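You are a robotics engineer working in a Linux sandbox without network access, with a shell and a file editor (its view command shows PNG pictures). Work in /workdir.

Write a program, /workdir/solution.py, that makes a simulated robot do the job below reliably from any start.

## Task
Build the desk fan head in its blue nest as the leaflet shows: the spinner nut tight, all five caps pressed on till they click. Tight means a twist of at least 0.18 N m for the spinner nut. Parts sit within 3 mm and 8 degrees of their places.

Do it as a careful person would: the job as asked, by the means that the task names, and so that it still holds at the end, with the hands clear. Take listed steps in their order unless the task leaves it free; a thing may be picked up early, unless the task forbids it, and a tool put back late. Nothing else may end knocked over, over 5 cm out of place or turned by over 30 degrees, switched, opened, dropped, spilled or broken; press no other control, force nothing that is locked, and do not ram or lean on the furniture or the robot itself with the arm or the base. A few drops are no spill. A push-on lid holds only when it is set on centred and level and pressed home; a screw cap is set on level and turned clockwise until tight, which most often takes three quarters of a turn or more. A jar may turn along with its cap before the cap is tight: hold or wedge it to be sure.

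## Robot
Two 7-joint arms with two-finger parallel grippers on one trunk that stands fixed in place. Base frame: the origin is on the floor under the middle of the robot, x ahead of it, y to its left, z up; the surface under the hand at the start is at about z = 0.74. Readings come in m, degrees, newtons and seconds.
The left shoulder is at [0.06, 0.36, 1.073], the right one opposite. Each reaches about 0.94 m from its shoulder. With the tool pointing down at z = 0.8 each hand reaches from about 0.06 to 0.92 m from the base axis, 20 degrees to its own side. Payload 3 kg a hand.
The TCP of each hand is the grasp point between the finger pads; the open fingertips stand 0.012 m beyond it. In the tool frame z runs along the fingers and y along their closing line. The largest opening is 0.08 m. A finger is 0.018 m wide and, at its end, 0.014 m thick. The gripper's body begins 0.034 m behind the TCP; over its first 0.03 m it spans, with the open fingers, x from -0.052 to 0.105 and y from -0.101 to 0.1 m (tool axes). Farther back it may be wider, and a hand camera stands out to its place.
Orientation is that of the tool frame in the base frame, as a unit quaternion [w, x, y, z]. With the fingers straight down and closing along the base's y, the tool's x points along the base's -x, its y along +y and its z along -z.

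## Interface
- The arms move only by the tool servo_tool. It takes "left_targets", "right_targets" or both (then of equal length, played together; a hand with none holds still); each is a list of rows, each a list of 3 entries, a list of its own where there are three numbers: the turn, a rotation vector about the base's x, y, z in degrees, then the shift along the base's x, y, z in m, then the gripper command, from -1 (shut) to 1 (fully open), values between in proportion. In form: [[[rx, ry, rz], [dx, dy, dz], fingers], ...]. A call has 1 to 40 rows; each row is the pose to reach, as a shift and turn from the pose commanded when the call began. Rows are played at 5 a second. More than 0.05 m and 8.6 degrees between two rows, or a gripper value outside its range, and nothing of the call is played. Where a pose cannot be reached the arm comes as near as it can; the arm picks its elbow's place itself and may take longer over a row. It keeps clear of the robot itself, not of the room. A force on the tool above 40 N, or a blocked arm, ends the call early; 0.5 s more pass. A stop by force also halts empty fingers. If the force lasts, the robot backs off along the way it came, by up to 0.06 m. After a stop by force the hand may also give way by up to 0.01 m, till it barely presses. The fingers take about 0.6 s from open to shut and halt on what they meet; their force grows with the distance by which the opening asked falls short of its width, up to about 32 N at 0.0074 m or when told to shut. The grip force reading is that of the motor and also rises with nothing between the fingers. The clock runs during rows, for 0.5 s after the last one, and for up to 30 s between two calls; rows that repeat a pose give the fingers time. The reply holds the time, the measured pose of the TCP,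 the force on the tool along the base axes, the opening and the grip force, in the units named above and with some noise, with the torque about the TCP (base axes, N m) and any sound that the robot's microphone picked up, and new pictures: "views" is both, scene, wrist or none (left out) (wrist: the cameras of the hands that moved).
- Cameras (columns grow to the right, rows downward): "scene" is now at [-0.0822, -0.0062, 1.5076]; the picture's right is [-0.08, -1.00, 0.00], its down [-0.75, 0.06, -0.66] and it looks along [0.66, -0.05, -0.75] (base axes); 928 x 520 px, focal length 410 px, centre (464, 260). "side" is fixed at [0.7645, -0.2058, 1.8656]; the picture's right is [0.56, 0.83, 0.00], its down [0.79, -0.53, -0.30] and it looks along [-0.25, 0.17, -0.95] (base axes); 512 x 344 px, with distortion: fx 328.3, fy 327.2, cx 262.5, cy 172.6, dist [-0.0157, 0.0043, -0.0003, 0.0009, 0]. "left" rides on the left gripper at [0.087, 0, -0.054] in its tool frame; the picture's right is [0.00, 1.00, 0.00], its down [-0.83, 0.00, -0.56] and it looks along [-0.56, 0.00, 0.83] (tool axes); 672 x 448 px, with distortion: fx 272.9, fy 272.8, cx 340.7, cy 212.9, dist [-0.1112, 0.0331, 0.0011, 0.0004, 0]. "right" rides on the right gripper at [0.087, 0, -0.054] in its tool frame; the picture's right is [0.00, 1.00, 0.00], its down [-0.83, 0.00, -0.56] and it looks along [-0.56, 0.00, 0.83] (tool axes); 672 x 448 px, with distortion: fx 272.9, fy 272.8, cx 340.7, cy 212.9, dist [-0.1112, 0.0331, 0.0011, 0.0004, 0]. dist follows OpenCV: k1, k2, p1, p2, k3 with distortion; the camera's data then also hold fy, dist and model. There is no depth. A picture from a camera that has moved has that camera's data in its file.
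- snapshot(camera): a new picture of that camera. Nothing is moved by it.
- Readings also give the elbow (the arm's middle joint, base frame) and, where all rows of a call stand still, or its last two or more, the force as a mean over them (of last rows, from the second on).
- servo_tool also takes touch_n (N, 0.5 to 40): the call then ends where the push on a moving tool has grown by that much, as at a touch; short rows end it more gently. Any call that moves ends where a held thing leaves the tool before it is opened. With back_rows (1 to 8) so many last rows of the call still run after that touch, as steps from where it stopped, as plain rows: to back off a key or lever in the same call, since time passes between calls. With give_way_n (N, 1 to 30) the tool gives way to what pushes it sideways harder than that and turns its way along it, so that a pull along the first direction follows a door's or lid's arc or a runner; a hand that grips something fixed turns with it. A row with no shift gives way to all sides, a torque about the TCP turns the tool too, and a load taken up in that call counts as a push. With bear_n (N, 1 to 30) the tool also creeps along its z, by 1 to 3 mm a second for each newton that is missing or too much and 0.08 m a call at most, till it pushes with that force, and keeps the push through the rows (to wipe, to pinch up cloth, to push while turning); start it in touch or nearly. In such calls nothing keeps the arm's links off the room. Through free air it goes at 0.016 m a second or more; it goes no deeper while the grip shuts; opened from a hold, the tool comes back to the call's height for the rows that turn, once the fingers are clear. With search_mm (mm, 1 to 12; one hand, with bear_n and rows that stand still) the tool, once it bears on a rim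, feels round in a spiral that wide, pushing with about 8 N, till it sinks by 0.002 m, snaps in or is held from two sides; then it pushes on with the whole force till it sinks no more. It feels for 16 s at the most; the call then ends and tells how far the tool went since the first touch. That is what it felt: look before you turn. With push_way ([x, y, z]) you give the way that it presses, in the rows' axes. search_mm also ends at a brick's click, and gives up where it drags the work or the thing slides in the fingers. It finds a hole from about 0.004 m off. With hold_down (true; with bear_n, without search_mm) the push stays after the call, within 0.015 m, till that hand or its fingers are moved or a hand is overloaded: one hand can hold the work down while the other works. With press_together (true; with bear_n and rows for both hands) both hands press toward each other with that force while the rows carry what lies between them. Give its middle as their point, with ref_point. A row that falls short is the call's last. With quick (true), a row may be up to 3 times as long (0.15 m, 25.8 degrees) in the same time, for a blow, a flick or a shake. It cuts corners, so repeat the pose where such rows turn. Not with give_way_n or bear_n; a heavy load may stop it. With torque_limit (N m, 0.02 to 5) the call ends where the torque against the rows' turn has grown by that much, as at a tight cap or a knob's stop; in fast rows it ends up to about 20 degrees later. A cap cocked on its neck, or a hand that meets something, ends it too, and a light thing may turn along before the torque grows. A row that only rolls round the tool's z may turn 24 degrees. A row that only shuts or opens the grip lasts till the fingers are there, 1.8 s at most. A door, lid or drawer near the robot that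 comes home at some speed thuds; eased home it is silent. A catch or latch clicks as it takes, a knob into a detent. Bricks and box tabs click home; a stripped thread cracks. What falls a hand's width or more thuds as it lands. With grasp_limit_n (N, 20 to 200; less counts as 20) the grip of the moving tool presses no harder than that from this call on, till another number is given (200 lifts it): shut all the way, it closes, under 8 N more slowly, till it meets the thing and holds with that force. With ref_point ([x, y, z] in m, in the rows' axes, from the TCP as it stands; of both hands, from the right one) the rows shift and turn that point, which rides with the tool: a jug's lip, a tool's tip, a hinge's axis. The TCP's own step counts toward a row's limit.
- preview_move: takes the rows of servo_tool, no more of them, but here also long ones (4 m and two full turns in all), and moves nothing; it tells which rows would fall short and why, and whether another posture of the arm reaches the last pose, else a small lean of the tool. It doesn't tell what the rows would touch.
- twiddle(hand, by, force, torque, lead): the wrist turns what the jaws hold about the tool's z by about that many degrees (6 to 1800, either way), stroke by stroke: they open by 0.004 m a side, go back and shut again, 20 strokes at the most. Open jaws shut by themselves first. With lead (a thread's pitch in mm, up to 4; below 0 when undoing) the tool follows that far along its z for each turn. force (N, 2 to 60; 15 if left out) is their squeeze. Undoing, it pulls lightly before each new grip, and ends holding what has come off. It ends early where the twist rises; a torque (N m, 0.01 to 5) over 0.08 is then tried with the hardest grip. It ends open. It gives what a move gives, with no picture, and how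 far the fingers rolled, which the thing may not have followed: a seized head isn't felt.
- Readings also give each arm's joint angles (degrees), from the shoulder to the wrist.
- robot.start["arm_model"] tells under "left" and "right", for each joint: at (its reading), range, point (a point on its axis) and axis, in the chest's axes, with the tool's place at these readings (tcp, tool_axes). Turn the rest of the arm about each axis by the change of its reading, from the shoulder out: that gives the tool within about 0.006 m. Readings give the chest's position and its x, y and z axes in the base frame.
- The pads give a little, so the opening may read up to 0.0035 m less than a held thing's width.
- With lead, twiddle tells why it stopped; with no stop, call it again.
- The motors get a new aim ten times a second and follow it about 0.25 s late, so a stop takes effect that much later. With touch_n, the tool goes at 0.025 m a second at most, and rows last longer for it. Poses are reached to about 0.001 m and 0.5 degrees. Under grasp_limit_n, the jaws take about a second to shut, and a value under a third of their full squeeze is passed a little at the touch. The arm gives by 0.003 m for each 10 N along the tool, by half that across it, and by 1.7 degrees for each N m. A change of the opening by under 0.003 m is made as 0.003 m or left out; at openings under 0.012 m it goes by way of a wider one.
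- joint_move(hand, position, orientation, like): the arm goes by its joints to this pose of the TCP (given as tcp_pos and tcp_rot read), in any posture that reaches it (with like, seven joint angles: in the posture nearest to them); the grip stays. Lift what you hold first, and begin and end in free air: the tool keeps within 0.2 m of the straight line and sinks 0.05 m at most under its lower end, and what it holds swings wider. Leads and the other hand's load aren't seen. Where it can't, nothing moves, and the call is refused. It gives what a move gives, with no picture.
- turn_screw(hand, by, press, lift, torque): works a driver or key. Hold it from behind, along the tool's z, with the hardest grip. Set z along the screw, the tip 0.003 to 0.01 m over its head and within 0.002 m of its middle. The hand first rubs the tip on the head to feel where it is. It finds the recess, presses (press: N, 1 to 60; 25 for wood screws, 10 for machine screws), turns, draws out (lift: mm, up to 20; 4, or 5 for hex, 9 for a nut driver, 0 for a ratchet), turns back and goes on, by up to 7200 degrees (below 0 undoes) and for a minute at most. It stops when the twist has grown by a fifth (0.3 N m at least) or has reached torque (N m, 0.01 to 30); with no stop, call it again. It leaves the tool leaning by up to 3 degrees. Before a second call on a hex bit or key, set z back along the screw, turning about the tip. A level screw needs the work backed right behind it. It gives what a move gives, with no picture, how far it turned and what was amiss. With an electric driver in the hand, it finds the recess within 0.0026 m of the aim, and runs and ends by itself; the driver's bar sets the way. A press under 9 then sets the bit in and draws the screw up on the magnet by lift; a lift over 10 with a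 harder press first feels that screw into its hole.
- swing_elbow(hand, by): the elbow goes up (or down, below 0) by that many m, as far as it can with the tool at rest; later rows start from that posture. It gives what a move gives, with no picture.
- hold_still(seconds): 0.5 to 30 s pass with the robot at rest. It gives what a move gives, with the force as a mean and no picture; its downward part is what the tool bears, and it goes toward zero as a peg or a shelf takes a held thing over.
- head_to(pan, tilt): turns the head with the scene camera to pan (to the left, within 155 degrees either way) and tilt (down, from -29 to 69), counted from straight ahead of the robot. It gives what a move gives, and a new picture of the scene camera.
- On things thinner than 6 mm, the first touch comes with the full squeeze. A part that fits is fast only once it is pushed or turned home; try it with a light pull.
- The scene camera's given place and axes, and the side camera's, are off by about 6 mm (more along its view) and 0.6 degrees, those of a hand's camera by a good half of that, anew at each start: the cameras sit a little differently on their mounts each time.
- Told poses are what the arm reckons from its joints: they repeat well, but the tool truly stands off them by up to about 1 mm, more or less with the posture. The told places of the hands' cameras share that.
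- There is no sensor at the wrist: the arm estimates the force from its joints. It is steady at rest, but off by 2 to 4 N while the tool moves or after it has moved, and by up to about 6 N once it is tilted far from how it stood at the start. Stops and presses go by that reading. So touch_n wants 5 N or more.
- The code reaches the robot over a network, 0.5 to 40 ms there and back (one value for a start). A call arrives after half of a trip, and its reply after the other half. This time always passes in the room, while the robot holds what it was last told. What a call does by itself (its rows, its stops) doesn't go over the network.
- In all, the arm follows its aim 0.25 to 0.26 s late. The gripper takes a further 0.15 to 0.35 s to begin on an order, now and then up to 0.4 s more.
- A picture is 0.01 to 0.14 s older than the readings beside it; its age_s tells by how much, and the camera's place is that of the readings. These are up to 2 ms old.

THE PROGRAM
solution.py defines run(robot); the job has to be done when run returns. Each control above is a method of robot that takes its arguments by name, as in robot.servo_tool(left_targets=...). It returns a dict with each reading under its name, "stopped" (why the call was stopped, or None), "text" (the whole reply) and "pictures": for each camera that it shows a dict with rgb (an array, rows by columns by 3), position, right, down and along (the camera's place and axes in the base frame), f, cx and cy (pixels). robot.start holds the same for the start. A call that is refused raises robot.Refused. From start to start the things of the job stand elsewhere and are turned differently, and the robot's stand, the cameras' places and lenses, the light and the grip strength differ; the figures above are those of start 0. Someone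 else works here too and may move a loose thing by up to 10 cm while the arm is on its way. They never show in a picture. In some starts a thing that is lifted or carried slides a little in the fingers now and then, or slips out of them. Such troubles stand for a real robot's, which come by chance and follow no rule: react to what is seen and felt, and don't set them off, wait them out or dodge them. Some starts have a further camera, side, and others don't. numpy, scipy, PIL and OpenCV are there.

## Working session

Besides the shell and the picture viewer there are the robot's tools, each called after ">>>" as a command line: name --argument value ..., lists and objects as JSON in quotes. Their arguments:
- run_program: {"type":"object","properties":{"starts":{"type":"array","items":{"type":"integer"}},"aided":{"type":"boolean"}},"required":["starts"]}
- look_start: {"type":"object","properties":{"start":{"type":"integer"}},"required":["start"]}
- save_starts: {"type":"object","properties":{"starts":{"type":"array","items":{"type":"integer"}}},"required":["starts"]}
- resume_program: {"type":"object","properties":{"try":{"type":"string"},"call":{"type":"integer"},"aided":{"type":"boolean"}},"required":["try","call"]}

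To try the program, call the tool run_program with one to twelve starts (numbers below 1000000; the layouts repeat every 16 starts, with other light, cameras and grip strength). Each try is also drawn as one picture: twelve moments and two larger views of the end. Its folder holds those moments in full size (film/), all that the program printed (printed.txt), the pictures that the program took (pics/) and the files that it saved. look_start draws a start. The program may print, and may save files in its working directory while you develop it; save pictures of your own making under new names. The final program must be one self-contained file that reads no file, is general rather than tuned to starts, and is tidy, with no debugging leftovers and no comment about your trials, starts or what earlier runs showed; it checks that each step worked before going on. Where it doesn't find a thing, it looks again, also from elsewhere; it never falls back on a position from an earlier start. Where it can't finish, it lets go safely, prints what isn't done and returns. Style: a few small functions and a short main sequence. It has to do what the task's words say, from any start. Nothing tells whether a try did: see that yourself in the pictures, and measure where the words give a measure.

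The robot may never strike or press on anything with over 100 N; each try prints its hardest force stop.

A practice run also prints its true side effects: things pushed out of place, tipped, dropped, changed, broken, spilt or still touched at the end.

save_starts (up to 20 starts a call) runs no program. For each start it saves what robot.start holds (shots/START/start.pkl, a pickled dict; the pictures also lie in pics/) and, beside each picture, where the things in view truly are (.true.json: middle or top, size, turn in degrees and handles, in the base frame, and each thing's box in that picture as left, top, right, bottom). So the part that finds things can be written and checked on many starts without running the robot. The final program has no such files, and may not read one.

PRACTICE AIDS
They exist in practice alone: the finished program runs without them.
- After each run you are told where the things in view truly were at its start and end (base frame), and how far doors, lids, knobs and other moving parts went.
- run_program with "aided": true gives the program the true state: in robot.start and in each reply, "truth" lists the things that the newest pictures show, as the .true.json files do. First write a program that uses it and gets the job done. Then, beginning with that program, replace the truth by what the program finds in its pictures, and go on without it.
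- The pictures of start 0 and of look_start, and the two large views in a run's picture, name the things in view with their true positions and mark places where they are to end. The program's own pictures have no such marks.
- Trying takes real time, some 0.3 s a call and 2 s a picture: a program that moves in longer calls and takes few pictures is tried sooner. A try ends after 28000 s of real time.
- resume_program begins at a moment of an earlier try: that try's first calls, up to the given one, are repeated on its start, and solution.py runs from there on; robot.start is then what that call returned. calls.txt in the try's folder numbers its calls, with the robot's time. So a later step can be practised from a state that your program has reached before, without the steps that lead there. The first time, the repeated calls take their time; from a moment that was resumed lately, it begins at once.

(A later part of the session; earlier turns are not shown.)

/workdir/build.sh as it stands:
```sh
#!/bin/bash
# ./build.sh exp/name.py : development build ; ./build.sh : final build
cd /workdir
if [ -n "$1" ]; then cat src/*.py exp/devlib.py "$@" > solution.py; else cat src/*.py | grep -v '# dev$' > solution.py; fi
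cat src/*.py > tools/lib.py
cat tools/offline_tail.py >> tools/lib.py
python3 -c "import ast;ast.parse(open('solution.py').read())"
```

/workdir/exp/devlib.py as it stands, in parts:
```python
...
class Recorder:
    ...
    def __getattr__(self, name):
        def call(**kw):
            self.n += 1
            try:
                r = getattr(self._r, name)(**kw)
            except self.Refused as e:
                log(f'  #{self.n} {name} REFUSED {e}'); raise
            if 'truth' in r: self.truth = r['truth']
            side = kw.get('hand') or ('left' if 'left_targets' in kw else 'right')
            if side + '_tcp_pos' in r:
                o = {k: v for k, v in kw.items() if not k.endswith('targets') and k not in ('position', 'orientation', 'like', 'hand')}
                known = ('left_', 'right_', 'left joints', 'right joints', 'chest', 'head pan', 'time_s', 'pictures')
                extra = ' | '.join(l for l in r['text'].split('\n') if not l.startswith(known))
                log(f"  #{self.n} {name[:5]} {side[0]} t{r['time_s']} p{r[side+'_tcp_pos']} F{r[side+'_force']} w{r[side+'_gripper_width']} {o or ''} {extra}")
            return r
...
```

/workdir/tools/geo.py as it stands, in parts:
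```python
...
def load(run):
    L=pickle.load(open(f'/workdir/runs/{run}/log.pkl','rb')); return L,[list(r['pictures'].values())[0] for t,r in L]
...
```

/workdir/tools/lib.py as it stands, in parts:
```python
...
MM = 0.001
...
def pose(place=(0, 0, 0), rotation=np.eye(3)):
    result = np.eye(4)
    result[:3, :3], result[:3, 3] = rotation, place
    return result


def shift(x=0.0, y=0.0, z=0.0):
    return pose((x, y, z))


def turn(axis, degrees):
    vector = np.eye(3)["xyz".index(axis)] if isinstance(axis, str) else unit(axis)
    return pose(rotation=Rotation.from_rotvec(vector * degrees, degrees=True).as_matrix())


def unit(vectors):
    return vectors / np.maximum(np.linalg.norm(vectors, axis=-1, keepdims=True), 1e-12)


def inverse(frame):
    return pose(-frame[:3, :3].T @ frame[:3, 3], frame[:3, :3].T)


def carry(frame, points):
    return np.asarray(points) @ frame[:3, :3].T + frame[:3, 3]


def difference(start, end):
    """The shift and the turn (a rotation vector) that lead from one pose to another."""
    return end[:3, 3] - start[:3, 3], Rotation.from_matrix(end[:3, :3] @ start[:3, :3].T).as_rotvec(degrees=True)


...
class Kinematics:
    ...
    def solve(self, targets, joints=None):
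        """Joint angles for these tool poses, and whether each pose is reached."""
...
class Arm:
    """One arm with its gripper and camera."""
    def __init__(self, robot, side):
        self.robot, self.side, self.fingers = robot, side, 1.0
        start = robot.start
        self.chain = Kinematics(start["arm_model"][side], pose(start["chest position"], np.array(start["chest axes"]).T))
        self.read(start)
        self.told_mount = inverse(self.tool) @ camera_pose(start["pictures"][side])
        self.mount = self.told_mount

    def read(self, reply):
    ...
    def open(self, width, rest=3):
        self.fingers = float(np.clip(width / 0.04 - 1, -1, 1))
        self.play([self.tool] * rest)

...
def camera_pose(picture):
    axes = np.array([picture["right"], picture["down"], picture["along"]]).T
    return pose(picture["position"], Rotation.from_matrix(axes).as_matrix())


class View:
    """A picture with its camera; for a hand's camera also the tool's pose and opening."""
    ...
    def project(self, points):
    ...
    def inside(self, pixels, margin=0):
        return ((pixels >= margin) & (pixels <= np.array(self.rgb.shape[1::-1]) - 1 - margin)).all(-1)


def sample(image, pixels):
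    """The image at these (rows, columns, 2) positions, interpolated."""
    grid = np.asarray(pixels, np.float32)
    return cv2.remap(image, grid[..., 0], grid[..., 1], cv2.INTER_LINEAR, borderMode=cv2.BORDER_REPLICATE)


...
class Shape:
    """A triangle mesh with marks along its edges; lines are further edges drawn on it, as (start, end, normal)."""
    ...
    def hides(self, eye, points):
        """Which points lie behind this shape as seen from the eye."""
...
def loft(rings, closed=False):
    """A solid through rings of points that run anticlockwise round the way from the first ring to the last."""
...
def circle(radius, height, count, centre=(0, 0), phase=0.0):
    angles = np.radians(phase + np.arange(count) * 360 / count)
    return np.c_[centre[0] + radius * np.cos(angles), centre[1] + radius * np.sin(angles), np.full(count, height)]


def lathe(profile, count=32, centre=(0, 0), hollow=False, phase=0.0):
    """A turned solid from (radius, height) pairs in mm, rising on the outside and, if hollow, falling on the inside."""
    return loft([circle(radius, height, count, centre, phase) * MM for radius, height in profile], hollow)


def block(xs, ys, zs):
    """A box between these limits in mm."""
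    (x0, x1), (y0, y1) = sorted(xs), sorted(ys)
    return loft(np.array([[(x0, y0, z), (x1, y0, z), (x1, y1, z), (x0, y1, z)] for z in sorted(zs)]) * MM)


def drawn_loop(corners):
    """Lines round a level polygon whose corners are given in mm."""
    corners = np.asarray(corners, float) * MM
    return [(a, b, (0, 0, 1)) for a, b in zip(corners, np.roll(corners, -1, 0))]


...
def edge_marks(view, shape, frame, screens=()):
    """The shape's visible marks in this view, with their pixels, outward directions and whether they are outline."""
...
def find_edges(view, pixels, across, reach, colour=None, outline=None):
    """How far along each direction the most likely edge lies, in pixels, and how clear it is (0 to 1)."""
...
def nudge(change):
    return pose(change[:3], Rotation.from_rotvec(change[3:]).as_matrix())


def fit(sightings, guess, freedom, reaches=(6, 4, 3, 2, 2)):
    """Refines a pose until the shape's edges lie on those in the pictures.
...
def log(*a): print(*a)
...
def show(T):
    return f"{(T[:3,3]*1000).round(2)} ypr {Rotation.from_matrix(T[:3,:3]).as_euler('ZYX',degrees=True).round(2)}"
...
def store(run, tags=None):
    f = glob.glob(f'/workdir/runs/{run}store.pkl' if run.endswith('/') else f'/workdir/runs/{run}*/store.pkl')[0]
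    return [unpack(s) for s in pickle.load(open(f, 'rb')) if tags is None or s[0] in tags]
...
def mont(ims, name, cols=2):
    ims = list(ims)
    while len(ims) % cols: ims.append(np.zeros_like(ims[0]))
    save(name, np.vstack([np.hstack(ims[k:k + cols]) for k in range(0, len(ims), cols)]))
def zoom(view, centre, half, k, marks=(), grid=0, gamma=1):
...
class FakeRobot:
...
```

```bash
cd /workdir; cat > src/55_calibrate.py <<'E'

# ---------------------------------------------------------------- the hand and its camera

FINGER_EDGES = np.array([[(8.37, 1.5, 9.97), (8.37, 8.06, 9.97)], [(8.37, 9.26, 8.97), (8.37, 9.39, -4.38)],
                         [(-8.37, 1.5, -5.38), (-8.37, 6.74, -5.38)], [(6.87, 7.95, -5.38), (-6.87, 7.94, -5.38)],
                         [(8.37, 14.33, 7.97), (8.37, 14.35, -3.38)], [(9.03, 16.76, -8), (10.02, 24.39, -21)],
                         [(-9.03, 9.05, -8), (-10.02, 14.9, -18)]]) * MM


def both_fingers(points, width):
    """Points on one finger, given from its pad's face, as points on both in the tool frame."""
    points = np.asarray(points) + [0, width / 2, 0]
    return np.concatenate([points, points * [1, -1, 1]])


def finger_screen(view):
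    """The fingers as something that hides what lies behind them, with their pose."""
    sections = [(-36, 12, 14, 30), (-22, 11.5, 12, 27), (-6.6, 10, 7.5, 17), (-6.4, 9.5, -0.4, 15.5), (11, 9.5, -0.4, 15.5)]
    rings = np.array([[(-x, near, z), (x, near, z), (x, far, z), (-x, far, z)] for z, x, near, far in sections]) * MM
    rings += [0, view.width / 2, 0]
    body = block((-32, 32), (-100, 100), (-60, -33))
    return Shape([loft(rings), loft(rings * [-1, -1, 1]), body], spacing=1), view.tool


def mount_from_fingers(views):
    """Where the camera truly sits on the hand, from the fingers' edges at several openings."""
    grid = np.array(list(itertools.product(np.arange(-12, 12.1, 1.0), repeat=3))) * MM
    spots = [(8.4, y, z) for y in (2, 8.3) for z in (-4, 2, 9)] + [(x, y, -5.4) for x in (-7, 0) for y in (2, 7)]
    lit = [(8.4, 10.5, z) for z in (-4, 2, 8)] + [(x, 9.3, -5.4) for x in (-6, 0, 6)] + [(8.4, 5, 11.5), (-10, 4, -5.4)]
    contrast = 0
    for view, (points, sign) in itertools.product(views, ((spots, -1), (lit, 1))):
        places = carry(view.tool, both_fingers(np.array(points) * MM, view.width)[None] + grid[:, None])
        contrast += sign * sample(np.minimum(view.rgb.mean(2), 130), view.project(places)).mean(1)
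    sightings = []
    for view in views:
        starts, ends = (both_fingers(FINGER_EDGES[:, k], view.width) for k in (0, 1))
        seen = View.__new__(View)
        seen.__dict__.update(view.__dict__, camera=inverse(view.tool) @ view.camera)
        sightings.append((seen, Shape([], [(a, b, (1, 0, -1)) for a, b in zip(starts, ends)], spacing=MM), ()))
    frame, agreement = fit(sightings, pose(grid[contrast.argmax()]), (4, 4, 4, 0.25, 0.25, 0.25), (5, 4, 3, 2, 2))
    return inverse(frame) @ sightings[0][0].camera, agreement

E
./build.sh exp/calib.py; python3 - <<'E'
import sys; sys.path.insert(0,'/workdir/tools')
from lib import *
M=pickle.load(open('/workdir/tmp/mounts2.pkl','rb'))
for k in M:
    V=[a[2] for a in store(f'007_start{k[0]}/') if a[0]=='finger' and a[1]==k[1] and a[2].width>0.01][:3]
    t=time.time(); m,ag=mount_from_fingers(V); d=difference(M[k],m); E=m@inverse(M[k])
    print(k,round(ag,2),(d[0]*1e3).round(2),d[1].round(2),'at tcp',(E[:3,3]*1e3).round(2),'at 5cm',(carry(E,[0,0,.05])*1e3-[0,0,50]).round(2),round(time.time()-t,2))
E
```

```text
(0, 'left') 0.92 [-0.13 -0.2  -0.17] [-0.07  0.12 -0.08] at tcp [-0.03 -0.02  0.01] at 5cm [0.08 0.04 0.01] 0.16
(0, 'right') 0.94 [-0.14  0.13 -0.18] [0.02 0.12 0.06] at tcp [-0.02  0.01 -0.  ] at 5cm [ 0.08 -0.01 -0.  ] 0.13
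(16, 'left') 0.97 [ 0.1  -0.23  0.08] [-0.1  -0.06 -0.09] at tcp [ 0.05 -0.01 -0.01] at 5cm [-0.01  0.08 -0.01] 0.14
(16, 'right') 0.95 [-0.01  0.02  0.05] [ 0.01 -0.02  0.  ] at tcp [-0.03  0.    0.02] at 5cm [-0.04 -0.01  0.02] 0.13
(32, 'left') 0.94 [ 0.01 -0.14 -0.02] [-0.04  0.   -0.06] at tcp [ 0.01 -0.02 -0.01] at 5cm [ 0.01  0.02 -0.01] 0.14
(32, 'right') 0.91 [0.03 0.11 0.01] [ 0.05 -0.01  0.04] at tcp [ 0.01  0.   -0.01] at 5cm [ 0.   -0.04 -0.01] 0.13
```

```bash
cd /workdir; cat > tools/olddata.py <<'E'
import sys; sys.path.insert(0,'/workdir/tools')
from lib import *
MOUNT=pickle.load(open('/workdir/tmp/mounts2.pkl','rb'))
TOLD={s:Arm(FakeRobot(0),s).told_mount for s in ('left','right')}
def old(run):
    out=[]
    for tag,r in pickle.load(open(f'/workdir/runs/{run}_start0/log.pkl','rb')):
        side,p=list(r['pictures'].items())[0]; tool=camera_pose(p)@inverse(TOLD[side]); v=View(p,tool@MOUNT[0,side],tool,r[side+'_gripper_width']); v.side=side; v.tag=tag; out.append(v)
    return out
def near(V,p,n,margin=30):
    p=np.array(p); ok=[v for v in V if v.inside(v.project(p),margin) and v.project(p)[1]<400 and not finger_screen(v)[0].hides(carry(inverse(v.tool),v.camera[:3,3]),carry(inverse(v.tool),p[None]))[0] and (p-v.camera[:3,3])@v.camera[:3,2]>0.03]
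    return sorted(ok,key=lambda v:np.linalg.norm(v.camera[:3,3]-p))[:n]
def patch(v,p,r,size=330,marks=(),gamma=1):
    half=r*v.focal[0]/((np.array(p)-v.camera[:3,3])@v.camera[:3,2]); k=size/2/half
    return cv2.resize(zoom(v,v.project(p),half,k,marks,gamma=gamma),(size,size))
E
python3 - <<'E'
import sys; sys.path.insert(0,'/workdir/tools')
from olddata import *
V=old('005')+old('006')+[v for v in old('004') if v.side=='right']
ims=[]
for p,r,g in [((0.434,-0.072,0.745),0.02,1),((0.46,-0.312,0.746),0.034,.8),((0.468,-0.382,0.748),0.022,.5),((0.484,-0.549,0.744),0.034,1),((0.484,-0.1,0.747),0.014,1),((0.584,-0.45,0.745),0.022,1)]:
    ims+=[patch(v,p,r,280,gamma=g) for v in near(V,p,5)]
mont(ims,'a.png',5)
E
```

```text
(no output)
```

View /workdir/tmp/a.png

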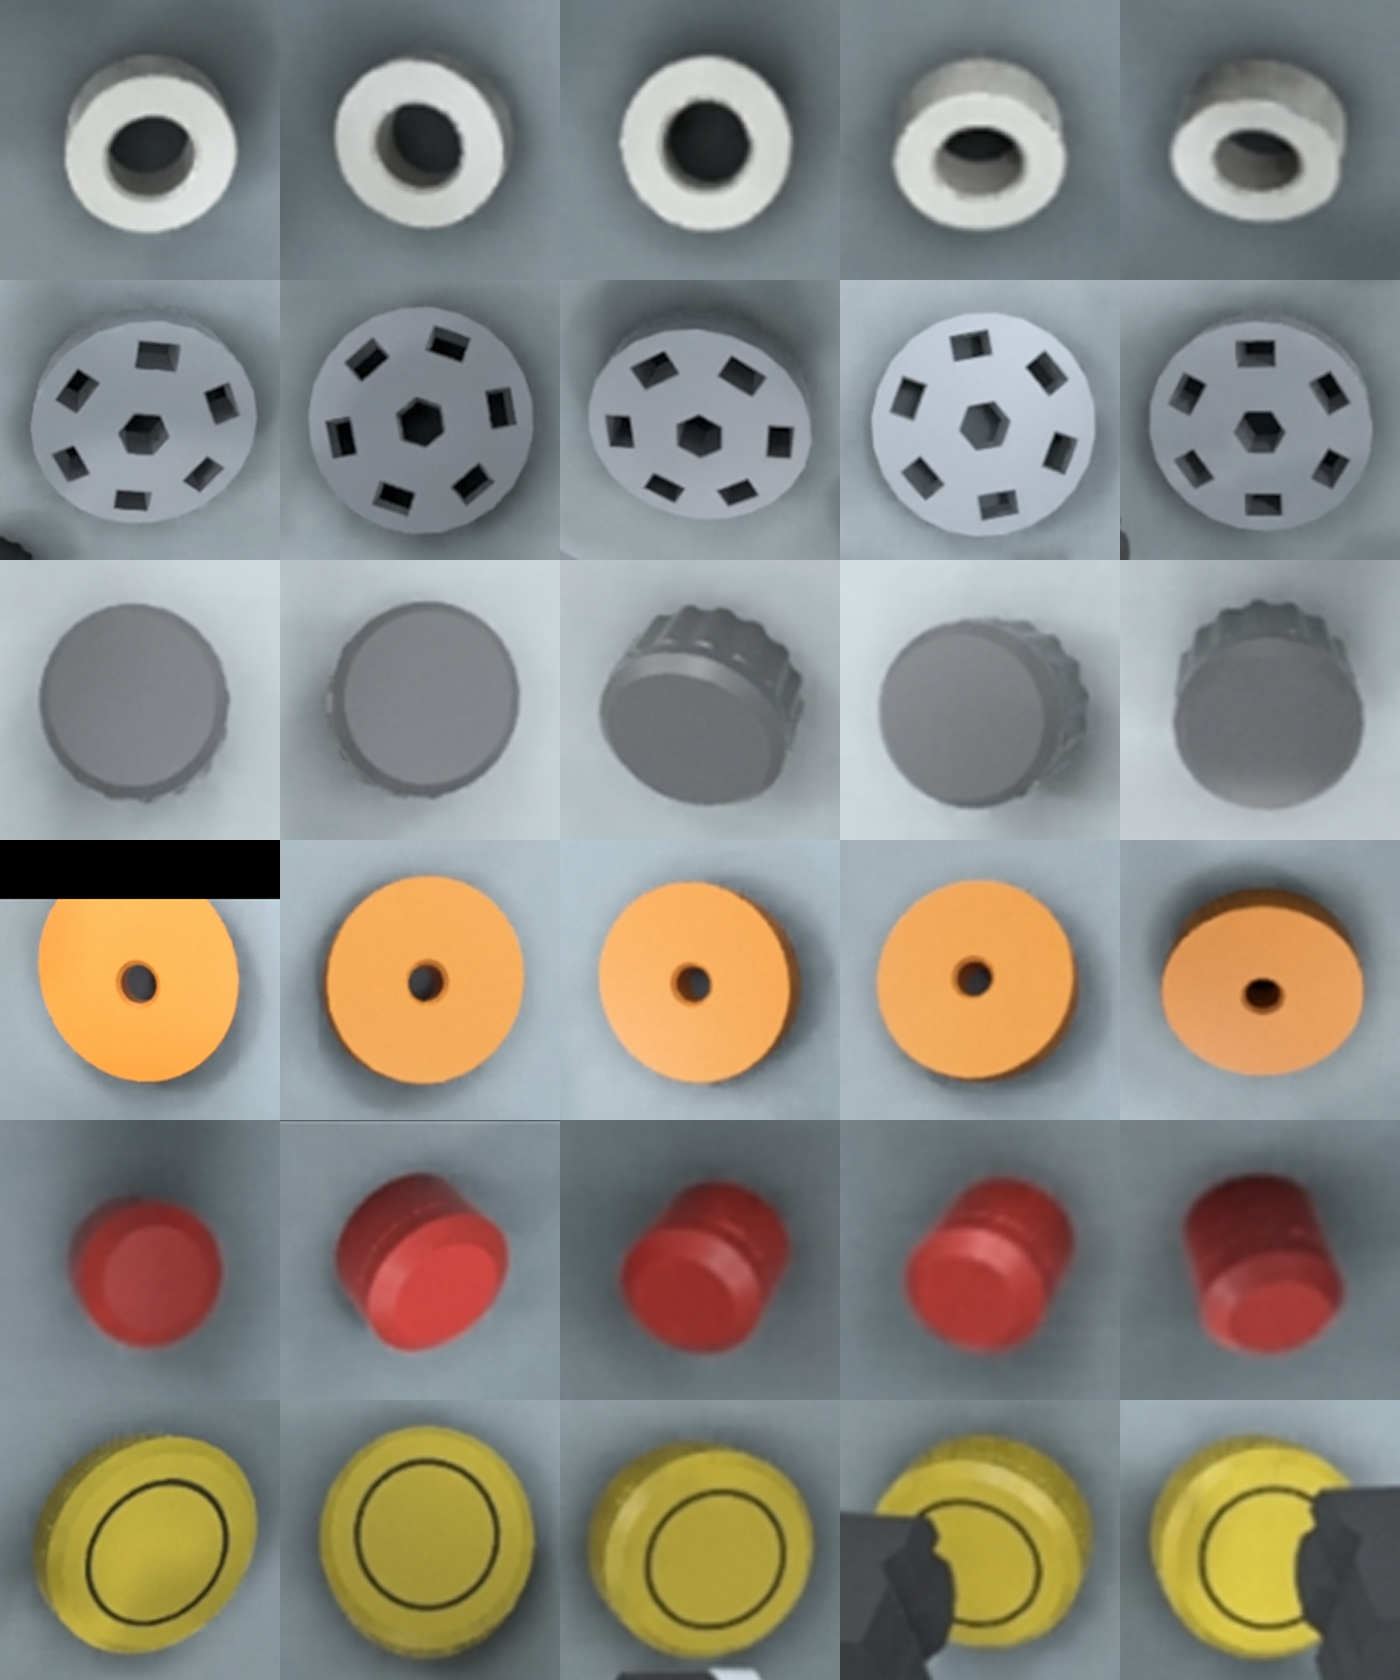

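```bash
cd /workdir; cat > tools/pfit.py <<'E'
from olddata import *
import lib
def all_edges(vertices,faces):
    corners = vertices[faces]; normals = unit(np.cross(corners[:, 1] - corners[:, 0], corners[:, 2] - corners[:, 0]))
    owners = {(face[k - 1], face[k]): i for i, face in enumerate(faces.tolist()) for k in range(3)}
    a, b, f, s = np.array([(a, b, i, owners[b, a]) for (a, b), i in owners.items() if a < b and (b, a) in owners]).T
    return a,b,f,s
class PShape(Shape):
    """marks as fixed blends of the vertices, so that they follow the parameters"""
    def __init__(s,pieces,lines=(),colour=None,spacing=1.5*MM):
        Shape.__init__(s,pieces,lines,colour,spacing); A=[];B=[];n=0
        for v,f in pieces:
            a,b,i,j=all_edges(v,f); c=v[f]; N=unit(np.cross(c[:,1]-c[:,0],c[:,2]-c[:,0])); k=(N[i]*N[j]).sum(1)<1-1e-7; A+=list(a[k]+n); B+=list(b[k]+n); n+=len(v)
        for l in lines: A.append(n); B.append(n+1); n+=2
        V=verts(pieces,lines); A=np.array(A); B=np.array(B); cnt=np.maximum(np.round(np.linalg.norm(V[A]-V[B],axis=1)/spacing),1).astype(int)
        o=np.repeat(np.arange(len(A)),cnt); s.sh=((np.concatenate([np.arange(c) for c in cnt])+.5)/cnt[o])[:,None]; s.A,s.B=A[o],B[o]
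    def at(s,V): return V[s.A]*(1-s.sh)+V[s.B]*s.sh
def verts(pieces,lines=()): return np.concatenate([v for v,f in pieces]+[np.array([a,b]) for a,b,n in lines])
def pfit(make,g0,gs,obs,poses,free,colour=None,reaches=(5,4,3,2,2,1.5),vsig=0.25,spacing=1.5*MM,verbose=True,smooth=None):
    """obs: list of (view, pose index, extra screens)"""
    g0=np.array(g0,float); ng=len(g0); npz=len(poses); nv=len(obs); free=np.broadcast_to(np.array(free,float),(npz,6))
    sig=np.maximum(np.r_[np.broadcast_to(gs,ng),(free*np.r_[[MM]*3,[np.pi/180]*3]).ravel(),np.full(3*nv,vsig*MM)],1e-7); x=np.zeros(len(sig))
    def frame(x,i): j=obs[i][1]; return shift(*x[ng+6*npz+3*i:][:3])@poses[j]@nudge(x[ng+6*j:][:6])
    for reach in reaches:
        S=PShape(*make(g0+x[:ng]),colour=colour,spacing=spacing); V0=verts(*make(g0+x[:ng])); M0=S.at(V0); dM=[(S.at(verts(*make(g0+x[:ng]+e*1e-3)))-M0)/1e-3 for e in np.eye(ng)]
        R=[];J=[];W=[]
        for i,(v,j,scr) in enumerate(obs):
            F=frame(x,i); ch,px,ac,ol,w=edge_marks(v,S,F,[finger_screen(v)]+list(scr))
            if not len(ch): continue
            off,cl=find_edges(v,px,ac,reach,colour,ol); Ji=np.zeros((len(ch),len(x))); d=lambda P:((v.project(P)-px)*ac).sum(1)
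            for k in range(ng): Ji[:,k]=d(carry(F,M0[ch]+dM[k][ch]*1e-3))/1e-3
            for k in list(range(ng+6*j,ng+6*j+6))+list(range(ng+6*npz+3*i,ng+6*npz+3*i+3)):
                y=x.copy(); y[k]+=1e-6; Ji[:,k]=d(carry(frame(y,i),M0[ch]))/1e-6
            R.append(-off);J.append(Ji);W.append(w*cl)
        r=np.concatenate(R);J=np.concatenate(J);W=np.concatenate(W); st=np.zeros(len(x))
        for tol in reach*np.array([1,.5,.3,.3]):
            w=W/(1+((r+J@st)/tol)**2)**2/(.4*reach)**2; H=J.T@(J*w[:,None])+np.diag(sig**-2); b=J.T@(w*r)+x/sig**2
            if smooth is not None: H[:ng,:ng]+=smooth.T@smooth; b[:ng]+=smooth.T@smooth@(g0+x[:ng])
            st=-np.linalg.solve(H,b)
        x+=st
    P=[poses[j]@nudge(x[ng+6*j:][:6]) for j in range(npz)]
    if verbose:
        print('g',(g0+x[:ng]).round(2).tolist(),'med',np.median(abs(r+J@st)[W>.3]).round(2),'viewdev',(x[ng+6*npz:].reshape(-1,3).std(0)*1e3).round(2))
        for p in P[:3]: print('   ',show(p))
    return g0+x[:ng],P,[frame(x,i) for i in range(nv)],Shape(*make(g0+x[:ng]),spacing=spacing)
def pov(v,S,F,r,size=280,c=(0,0,0),gamma=1):
    ch,px,ac,ol,w=edge_marks(v,S,F,[finger_screen(v)]); return patch(v,carry(F,c),r,size,[(px[ol],(0,255,0)),(px[~ol],(0,200,255))],gamma)
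E
cat > tools/m1.py <<'E'
from pfit import *
V=old('005')+old('006')+[v for v in old('004') if v.side=='right']
def hub(g):
    R,H,hx,r0,r1,w=g; lines=drawn_loop(circle(hx,H,6))
    for k in range(6): lines+=drawn_loop(carry(turn('z',60*k),[(r0,-w,H),(r1,-w,H),(r1,w,H),(r0,w,H)]))
    return [lathe([(R,0),(R,H)],24)],lines
jobs=[('spacer',lambda g:([lathe([(g[0],0),(g[0],g[1]),(g[2],g[1]),(g[3],g[1]-.8),(g[3],0)],hollow=True)],[]),[12,9,6.5,5.8],(0.434,-0.072),0,0.02),
('hub',hub,[26.5,12,5.8,16,22,4.6],(0.46,-0.312),11,0.034),
('nut',lambda g:([lathe([(g[0],0),(g[0],12),(g[1],12.3),(g[1],g[2]),(g[3],g[4])])],[]),[14,13.5,15.5,12,17],(0.468,-0.382),0,0.022),
('disc',lambda g:([lathe([(g[0],0),(g[0],g[1]),(g[2],g[1]),(g[3],g[1]-1),(g[3],0)],48,hollow=True)],[]),[24.5,9,5,4],(0.484,-0.549),0,0.034),
('cap',lambda g:([lathe([(g[0],0),(g[0],g[1]),(g[2],g[3])],24)],[]),[7,12.5,5.2,14],(0.484,-0.1),0,0.014),
('centre',lambda g:([lathe([(g[0],0),(g[0],g[1]),(g[2],g[3])])],[]),[16,8.5,14,10],(0.584,-0.45),0,0.022)]
ims=[]
for name,make,g0,xy,yaw,r in jobs:
    vs=near(V,(*xy,0.745),10); print(name)
    g,P,F,S=pfit(make,g0,1,[(v,0,()) for v in vs],[shift(*xy,0.74)@turn('z',yaw)],(2,2,1,0,0,20 if name=='hub' else 0),spacing=MM)
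    ims+=[pov(vs[i],S,F[i],r,260,(0,0,.006)) for i in (1,4)]
mont(ims,'a.png',6)
E
cd tools; python3 m1.py
```

```text
spacer
g [11.99, 8.18, 6.18, 6.34] med 0.15 viewdev [0.45 0.31 0.27]
    [435.05 -72.15 740.68] ypr [-0.  0.  0.]
hub
g [26.25, 11.86, 5.99, 15.96, 21.81, 4.42] med 0.1 viewdev [0.37 0.42 0.2 ]
    [ 460.12 -311.9   740.24] ypr [10.57 -0.   -0.  ]
nut
g [14.59, 14.43, 12.65, 12.46, 14.78] med 0.14 viewdev [0.31 0.49 0.21]
    [ 468.78 -381.62  742.34] ypr [0. 0. 0.]
disc
g [24.26, 8.64, 4.27, 4.64] med 0.14 viewdev [0.27 0.3  0.15]
    [ 484.32 -548.88  740.67] ypr [ 0. -0. -0.]
cap
g [6.93, 11.52, 5.05, 13.8] med 0.14 viewdev [0.42 0.4  0.23]
    [ 484.07 -100.43  740.33] ypr [-0. -0.  0.]
centre
g [16.99, 8.71, 13.86, 10.33] med 0.13 viewdev [0.29 0.49 0.18]
    [ 584.55 -450.22  740.09] ypr [-0.  0. -0.]
```

View /workdir/tmp/a.png

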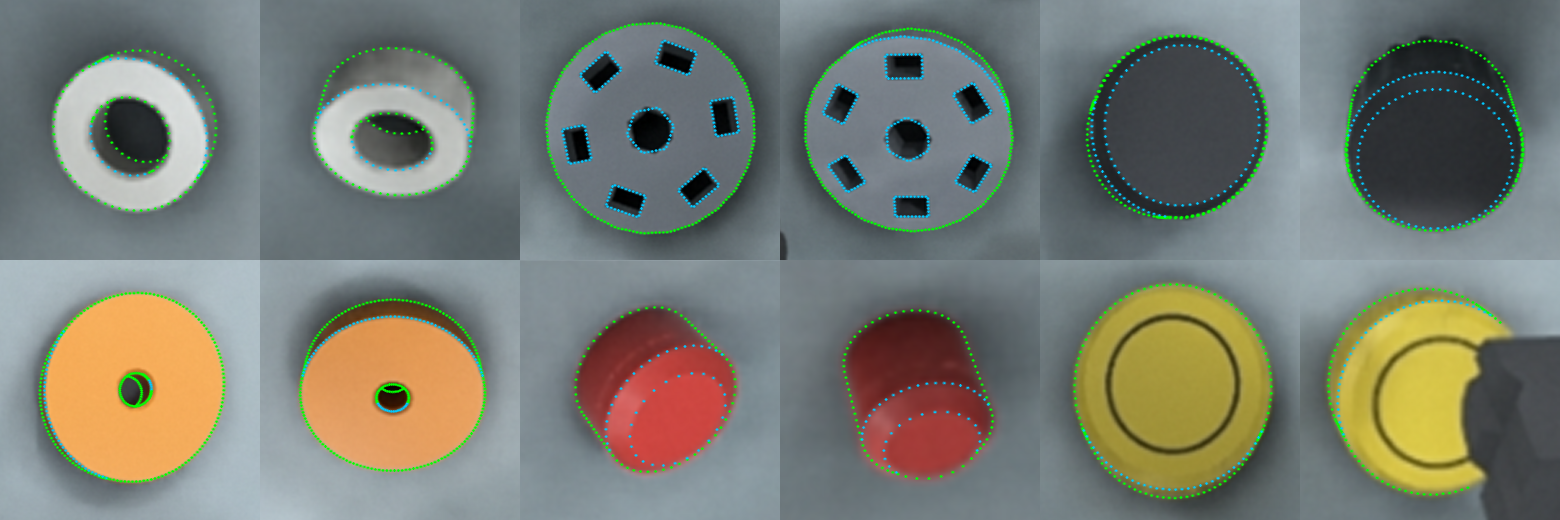

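```bash
cd /workdir/tools; python3 - <<'E'
from pfit import *
V=old('005')+old('006')+[v for v in old('004') if v.side=='right']
ims=[]
p=(0.604,-0.074,0.824)
vs=near(V,p,40); vs=[v for v in vs if np.linalg.norm(v.camera[:3,3]-p)<0.2]
el=lambda v,p: -abs(np.degrees(np.arcsin(unit(v.camera[:3,3]-p)[2])))
vs.sort(key=lambda v:-el(v,p)); ims+=[patch(v,p,0.036,380,gamma=.8) for v in vs[:3]+vs[-1:]]
for p,r in (((0.667,-0.138,0.83),0.032),((0.685,-0.282,0.77),0.03)):
    vs=[v for v in near(V,p,40) if np.linalg.norm(v.camera[:3,3]-p)<0.19]; vs.sort(key=lambda v:-el(v,p)); ims+=[patch(v,p,r,380,gamma=.6) for v in vs[:3]+vs[-1:]]
mont(ims,'a.png',4)
E
```

```text
(no output)
```

View /workdir/tmp/a.png

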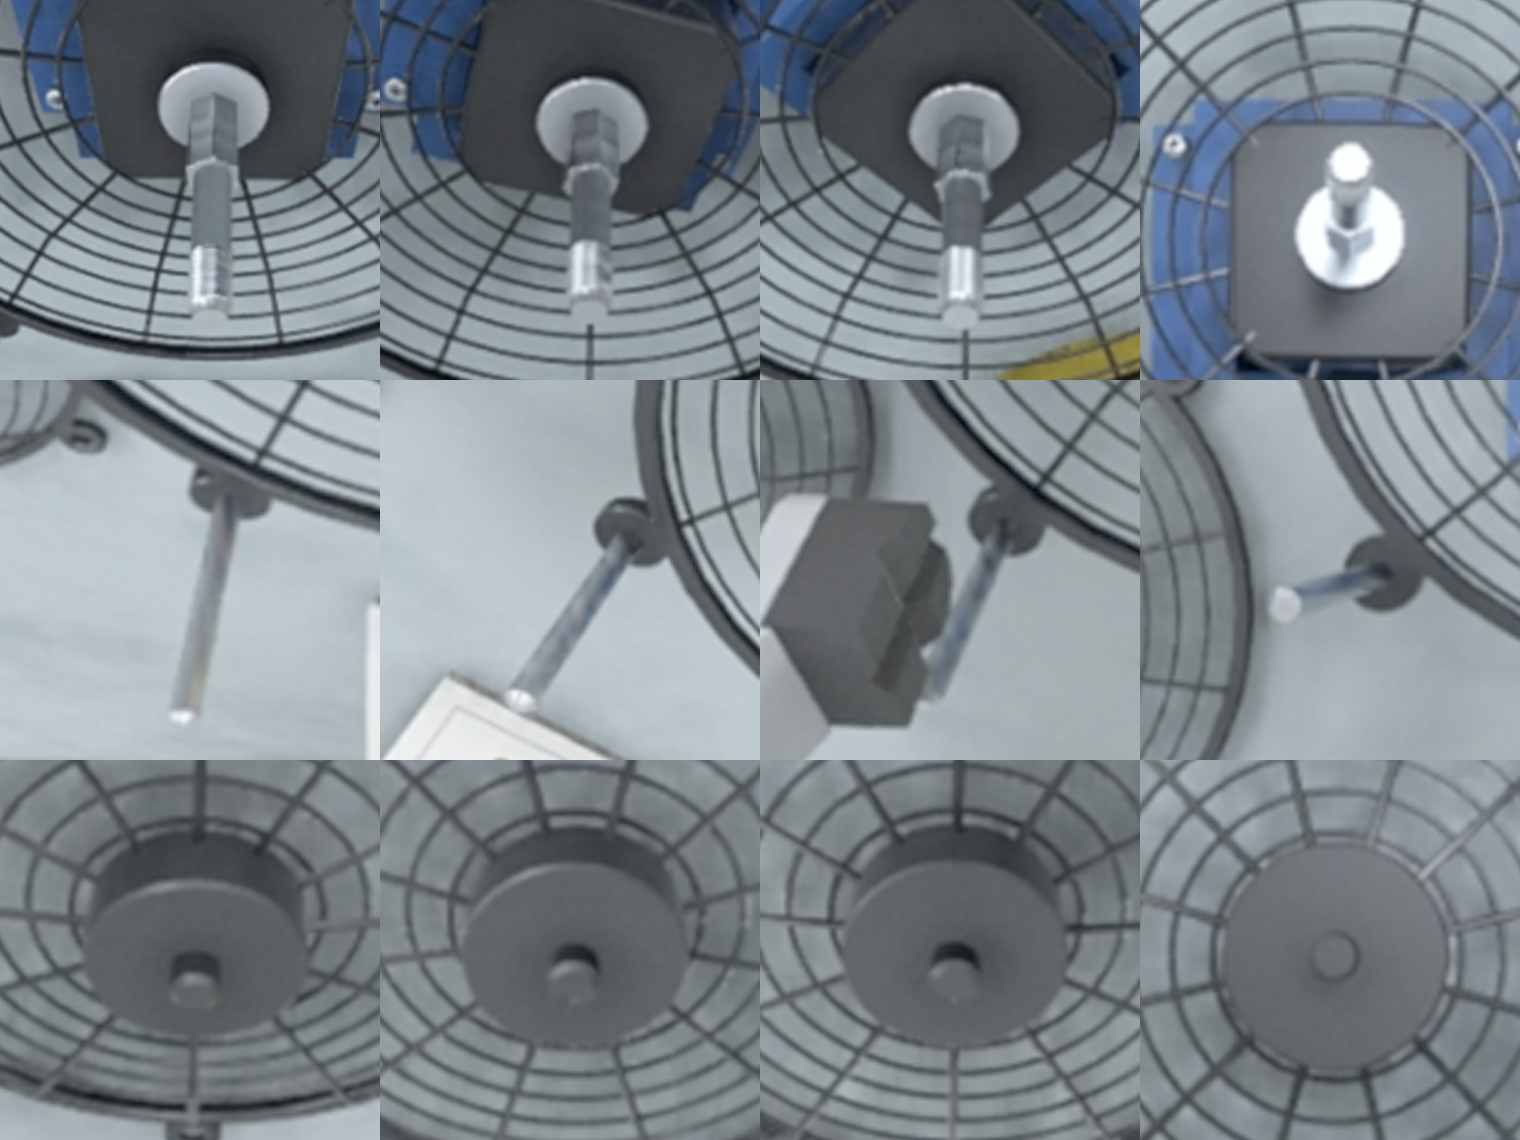

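```bash
cd /workdir/tools; cat > m2.py <<'E'
from pfit import *
V=old('005')+old('006')+[v for v in old('004')]
def lugs(r): return [(r*np.cos(a),r*np.sin(a)) for a in np.radians([45,135,225,315])]
def back(g):
    Ro,Ri,z0,z1,L,lr,l0,l1,sr,st,cr,c0,c1,hx,h1,r,top=g
    p=[lathe([(Ro,z0),(Ro,z1),(Ri,z1),(Ri,z0)],72,hollow=True)]
    for c in lugs(L): p+=[lathe([(lr,l0),(lr,l1)],16,c),lathe([(sr,l1),(sr,st-.8),(sr-.8,st)],12,c)]
    p+=[lathe([(cr,c0),(cr,c1)],24),lathe([(hx,c1),(hx,h1)],6),lathe([(r,h1),(r,top-.8),(r-.8,top)],12)]
    return p,[]
def guard(g):
    Ro,Ri,z1,L,lr,hr,l1,br,b0,b1,pr,p1=g
    p=[lathe([(Ro,0),(Ro,z1),(Ri,z1),(Ri,0)],72,hollow=True)]
    for c in lugs(L): p+=[lathe([(lr,0),(lr,l1),(hr,l1),(hr,0)],16,c,hollow=True)]
    return p+[lathe([(br,b0),(br,b1)],32),lathe([(pr,b1),(pr,p1)],12)],[]
def ring(g):
    Ro,Ri,H,L,lr,hr,l0,l1=g
    p=[lathe([(Ro,0),(Ro,H),(Ri,H),(Ri,0)],72,hollow=True)]
    for c in lugs(L): p+=[lathe([(lr,l0),(lr,l1),(hr,l1),(hr,l0)],16,c,hollow=True)]
    return p,[]
ims=[]
def pick(p,d,n): return [v for v in near(V,p,n,60) if np.linalg.norm(v.camera[:3,3]-p)<d]
for name,make,g0,xy,yaw,z in [('back',back,[85,80,66,70,89.5,7,66,70,2.4,114,12,56,59,5.7,78,3.2,108.5],(0.604,-0.074),0,0.82),('guard',guard,[85,80,4,89.5,7,3,4,17,20,31,3,38],(0.685,-0.282),89,0.76),('ring',ring,[85,81,30,89.5,7,3,0,30],(0.705,0.139),-102,0.76)]:
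    vs=pick((*xy,z),0.26,16); print(name,len(vs))
    g,P,F,S=pfit(make,g0,1.5,[(v,0,()) for v in vs],[shift(*xy,0.74)@turn('z',yaw)],(2,2,0.0,0.2,0.2,2),reaches=(8,6,5,4,3,2,2,1.5),spacing=2*MM,vsig=0.4)
    ims+=[pov(vs[i],S,F[i],0.1,560,(0,0,z-.74)) for i in (1,5 if name!='ring' else 0)]
mont(ims[::2]+ims[1::2],'a.png',3)
E
python3 m2.py
```

```text
back 12
g [81.91, 79.65, 69.05, 70.48, 89.52, 7.45, 66.42, 68.23, 0.12, 115.51, 10.75, 57.56, 58.07, 5.47, 77.04, 2.95, 107.38] med 0.5 viewdev [0.38 0.25 0.39]
    [604.81 -70.92 740.  ] ypr [-0.13  0.16  0.86]
guard 8
g [84.44, 80.77, 3.88, 90.17, 7.01, 3.21, 3.64, 18.16, 20.31, 31.78, 4.02, 36.91] med 0.29 viewdev [0.3  0.28 0.22]
    [ 685.15 -281.9   740.  ] ypr [88.64 -0.06  0.07]
ring 1
g [84.78, 80.68, 29.16, 90.18, 7.09, 2.99, 0.05, 29.26] med 0.17 viewdev [0. 0. 0.]
    [705.43 138.38 740.  ] ypr [-102.5     0.02    0.16]Traceback (most recent call last):
  File "/workdir/tools/m2.py", line 25, in <module>
    ims+=[pov(vs[i],S,F[i],0.1,560,(0,0,z-.74)) for i in (1,5 if name!='ring' else 0)]
              ~~^^^
IndexError: list index out of range
```

View /workdir/tmp/a.png

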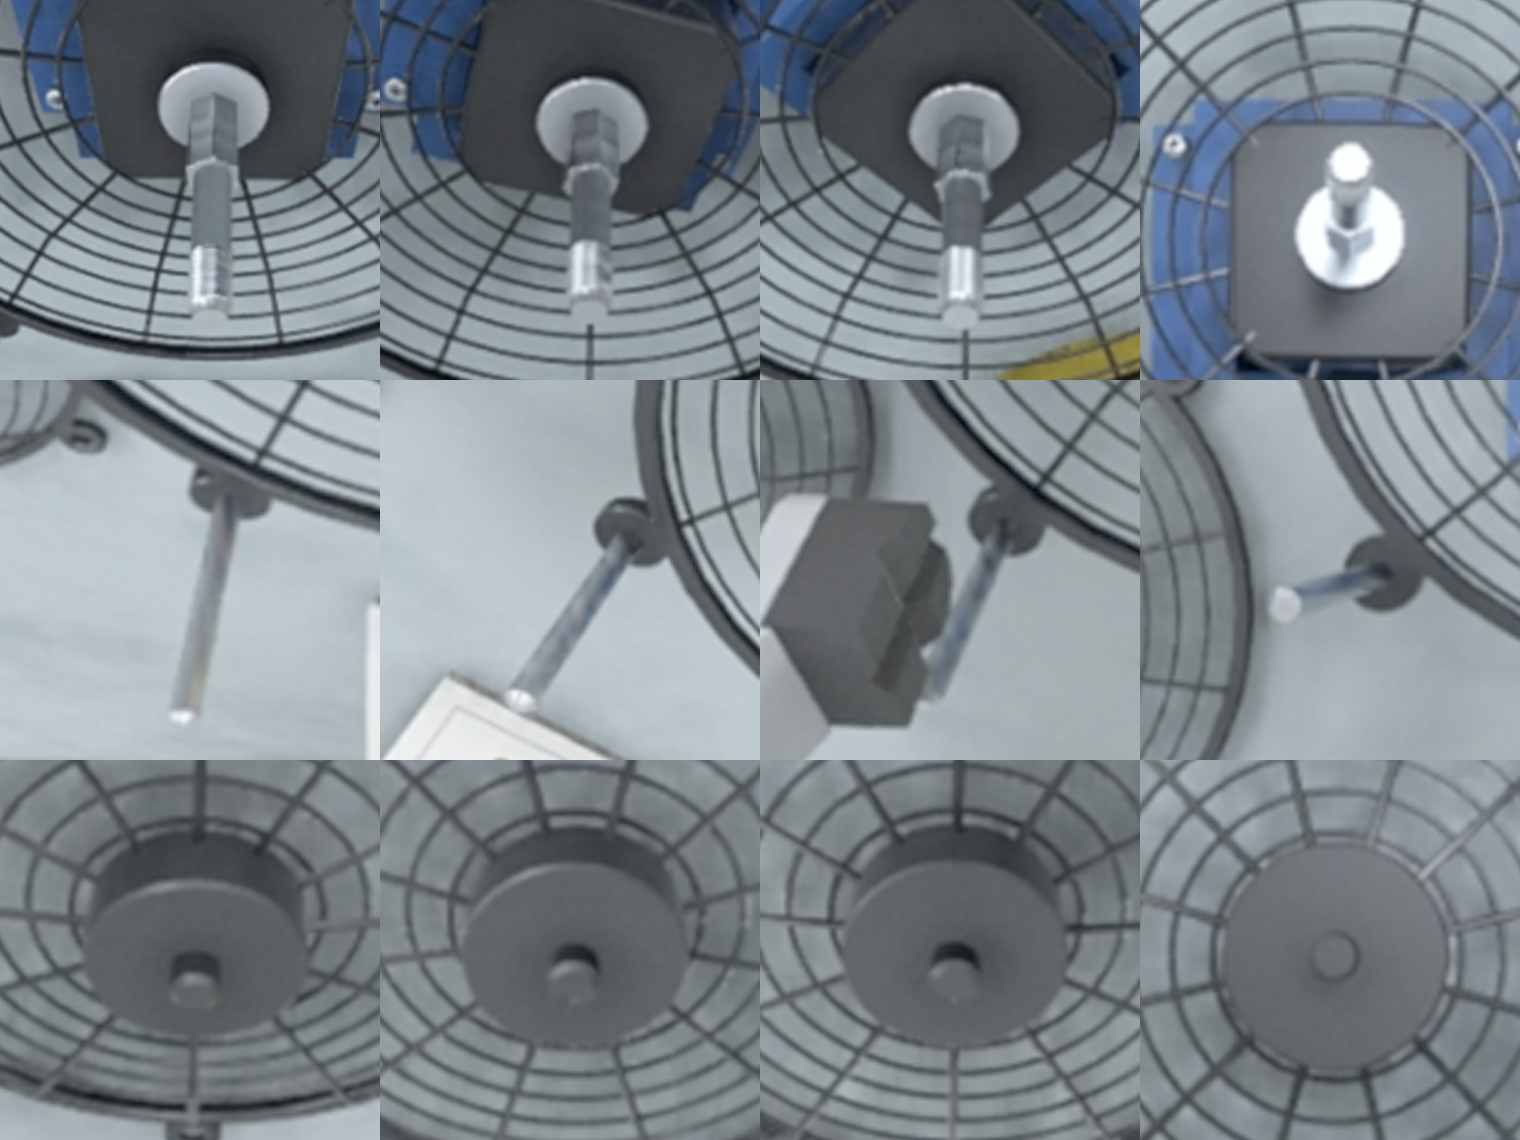

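```bash
cd /workdir/tools; python3 - <<'E'
s=open('m2.py').read()
s=s.replace("[85,80,66,70,89.5,7,66,70,2.4,114,12,56,59,5.7,78,3.2,108.5],(0.604,-0.074)","[84.5,80.7,65.5,69.5,90.2,7,65.5,69.5,2.5,114,11,56,58,5.6,77,3.1,107.5],(0.6048,-0.0708)").replace("reaches=(8,6,5,4,3,2,2,1.5)","reaches=(3,3,2,2,2,1.5,1.5)").replace("(0.705,0.139),-102","(0.7054,0.1384),-102.5").replace("[85,81,30,89.5,7,3,0,30]","[84.8,80.7,29.5,90.2,7,3,0,29.5]").replace("[85,80,4,89.5,7,3,4,17,20,31,3,38]","[84.6,80.7,3.9,90.2,7,3.1,3.9,18,20,31.8,3.8,37.5]").replace("(1,5 if name!='ring' else 0)","(1,5)").replace("0.26,16","0.26 if name!='ring' else 0.34,16").replace("(2,2,0.0,0.2,0.2,2)","(2,2,0.0,0.1,0.1,2)")
open('m2.py','w').write(s)
E
python3 m2.py
```

```text
back 12
g [84.21, 80.32, 67.24, 69.21, 89.61, 7.65, 71.32, 71.82, 2.32, 114.95, 11.97, 58.2, 58.43, 5.72, 78.61, 3.85, 108.97] med 0.48 viewdev [0.39 0.26 0.52]
    [605.13 -70.58 740.  ] ypr [-0.07  0.03 -0.18]
guard 8
g [84.5, 80.85, 3.84, 90.22, 7.02, 3.2, 3.59, 17.97, 19.91, 31.26, 3.76, 36.44] med 0.27 viewdev [0.36 0.32 0.13]
    [ 685.12 -281.87  740.  ] ypr [88.64  0.    0.01]
ring 6
g [84.86, 80.77, 29.3, 90.35, 7.07, 3.02, -0.05, 29.11] med 0.13 viewdev [0.65 0.29 0.3 ]
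    [705.55 138.7  740.  ] ypr [-102.47    0.02    0.07]
```

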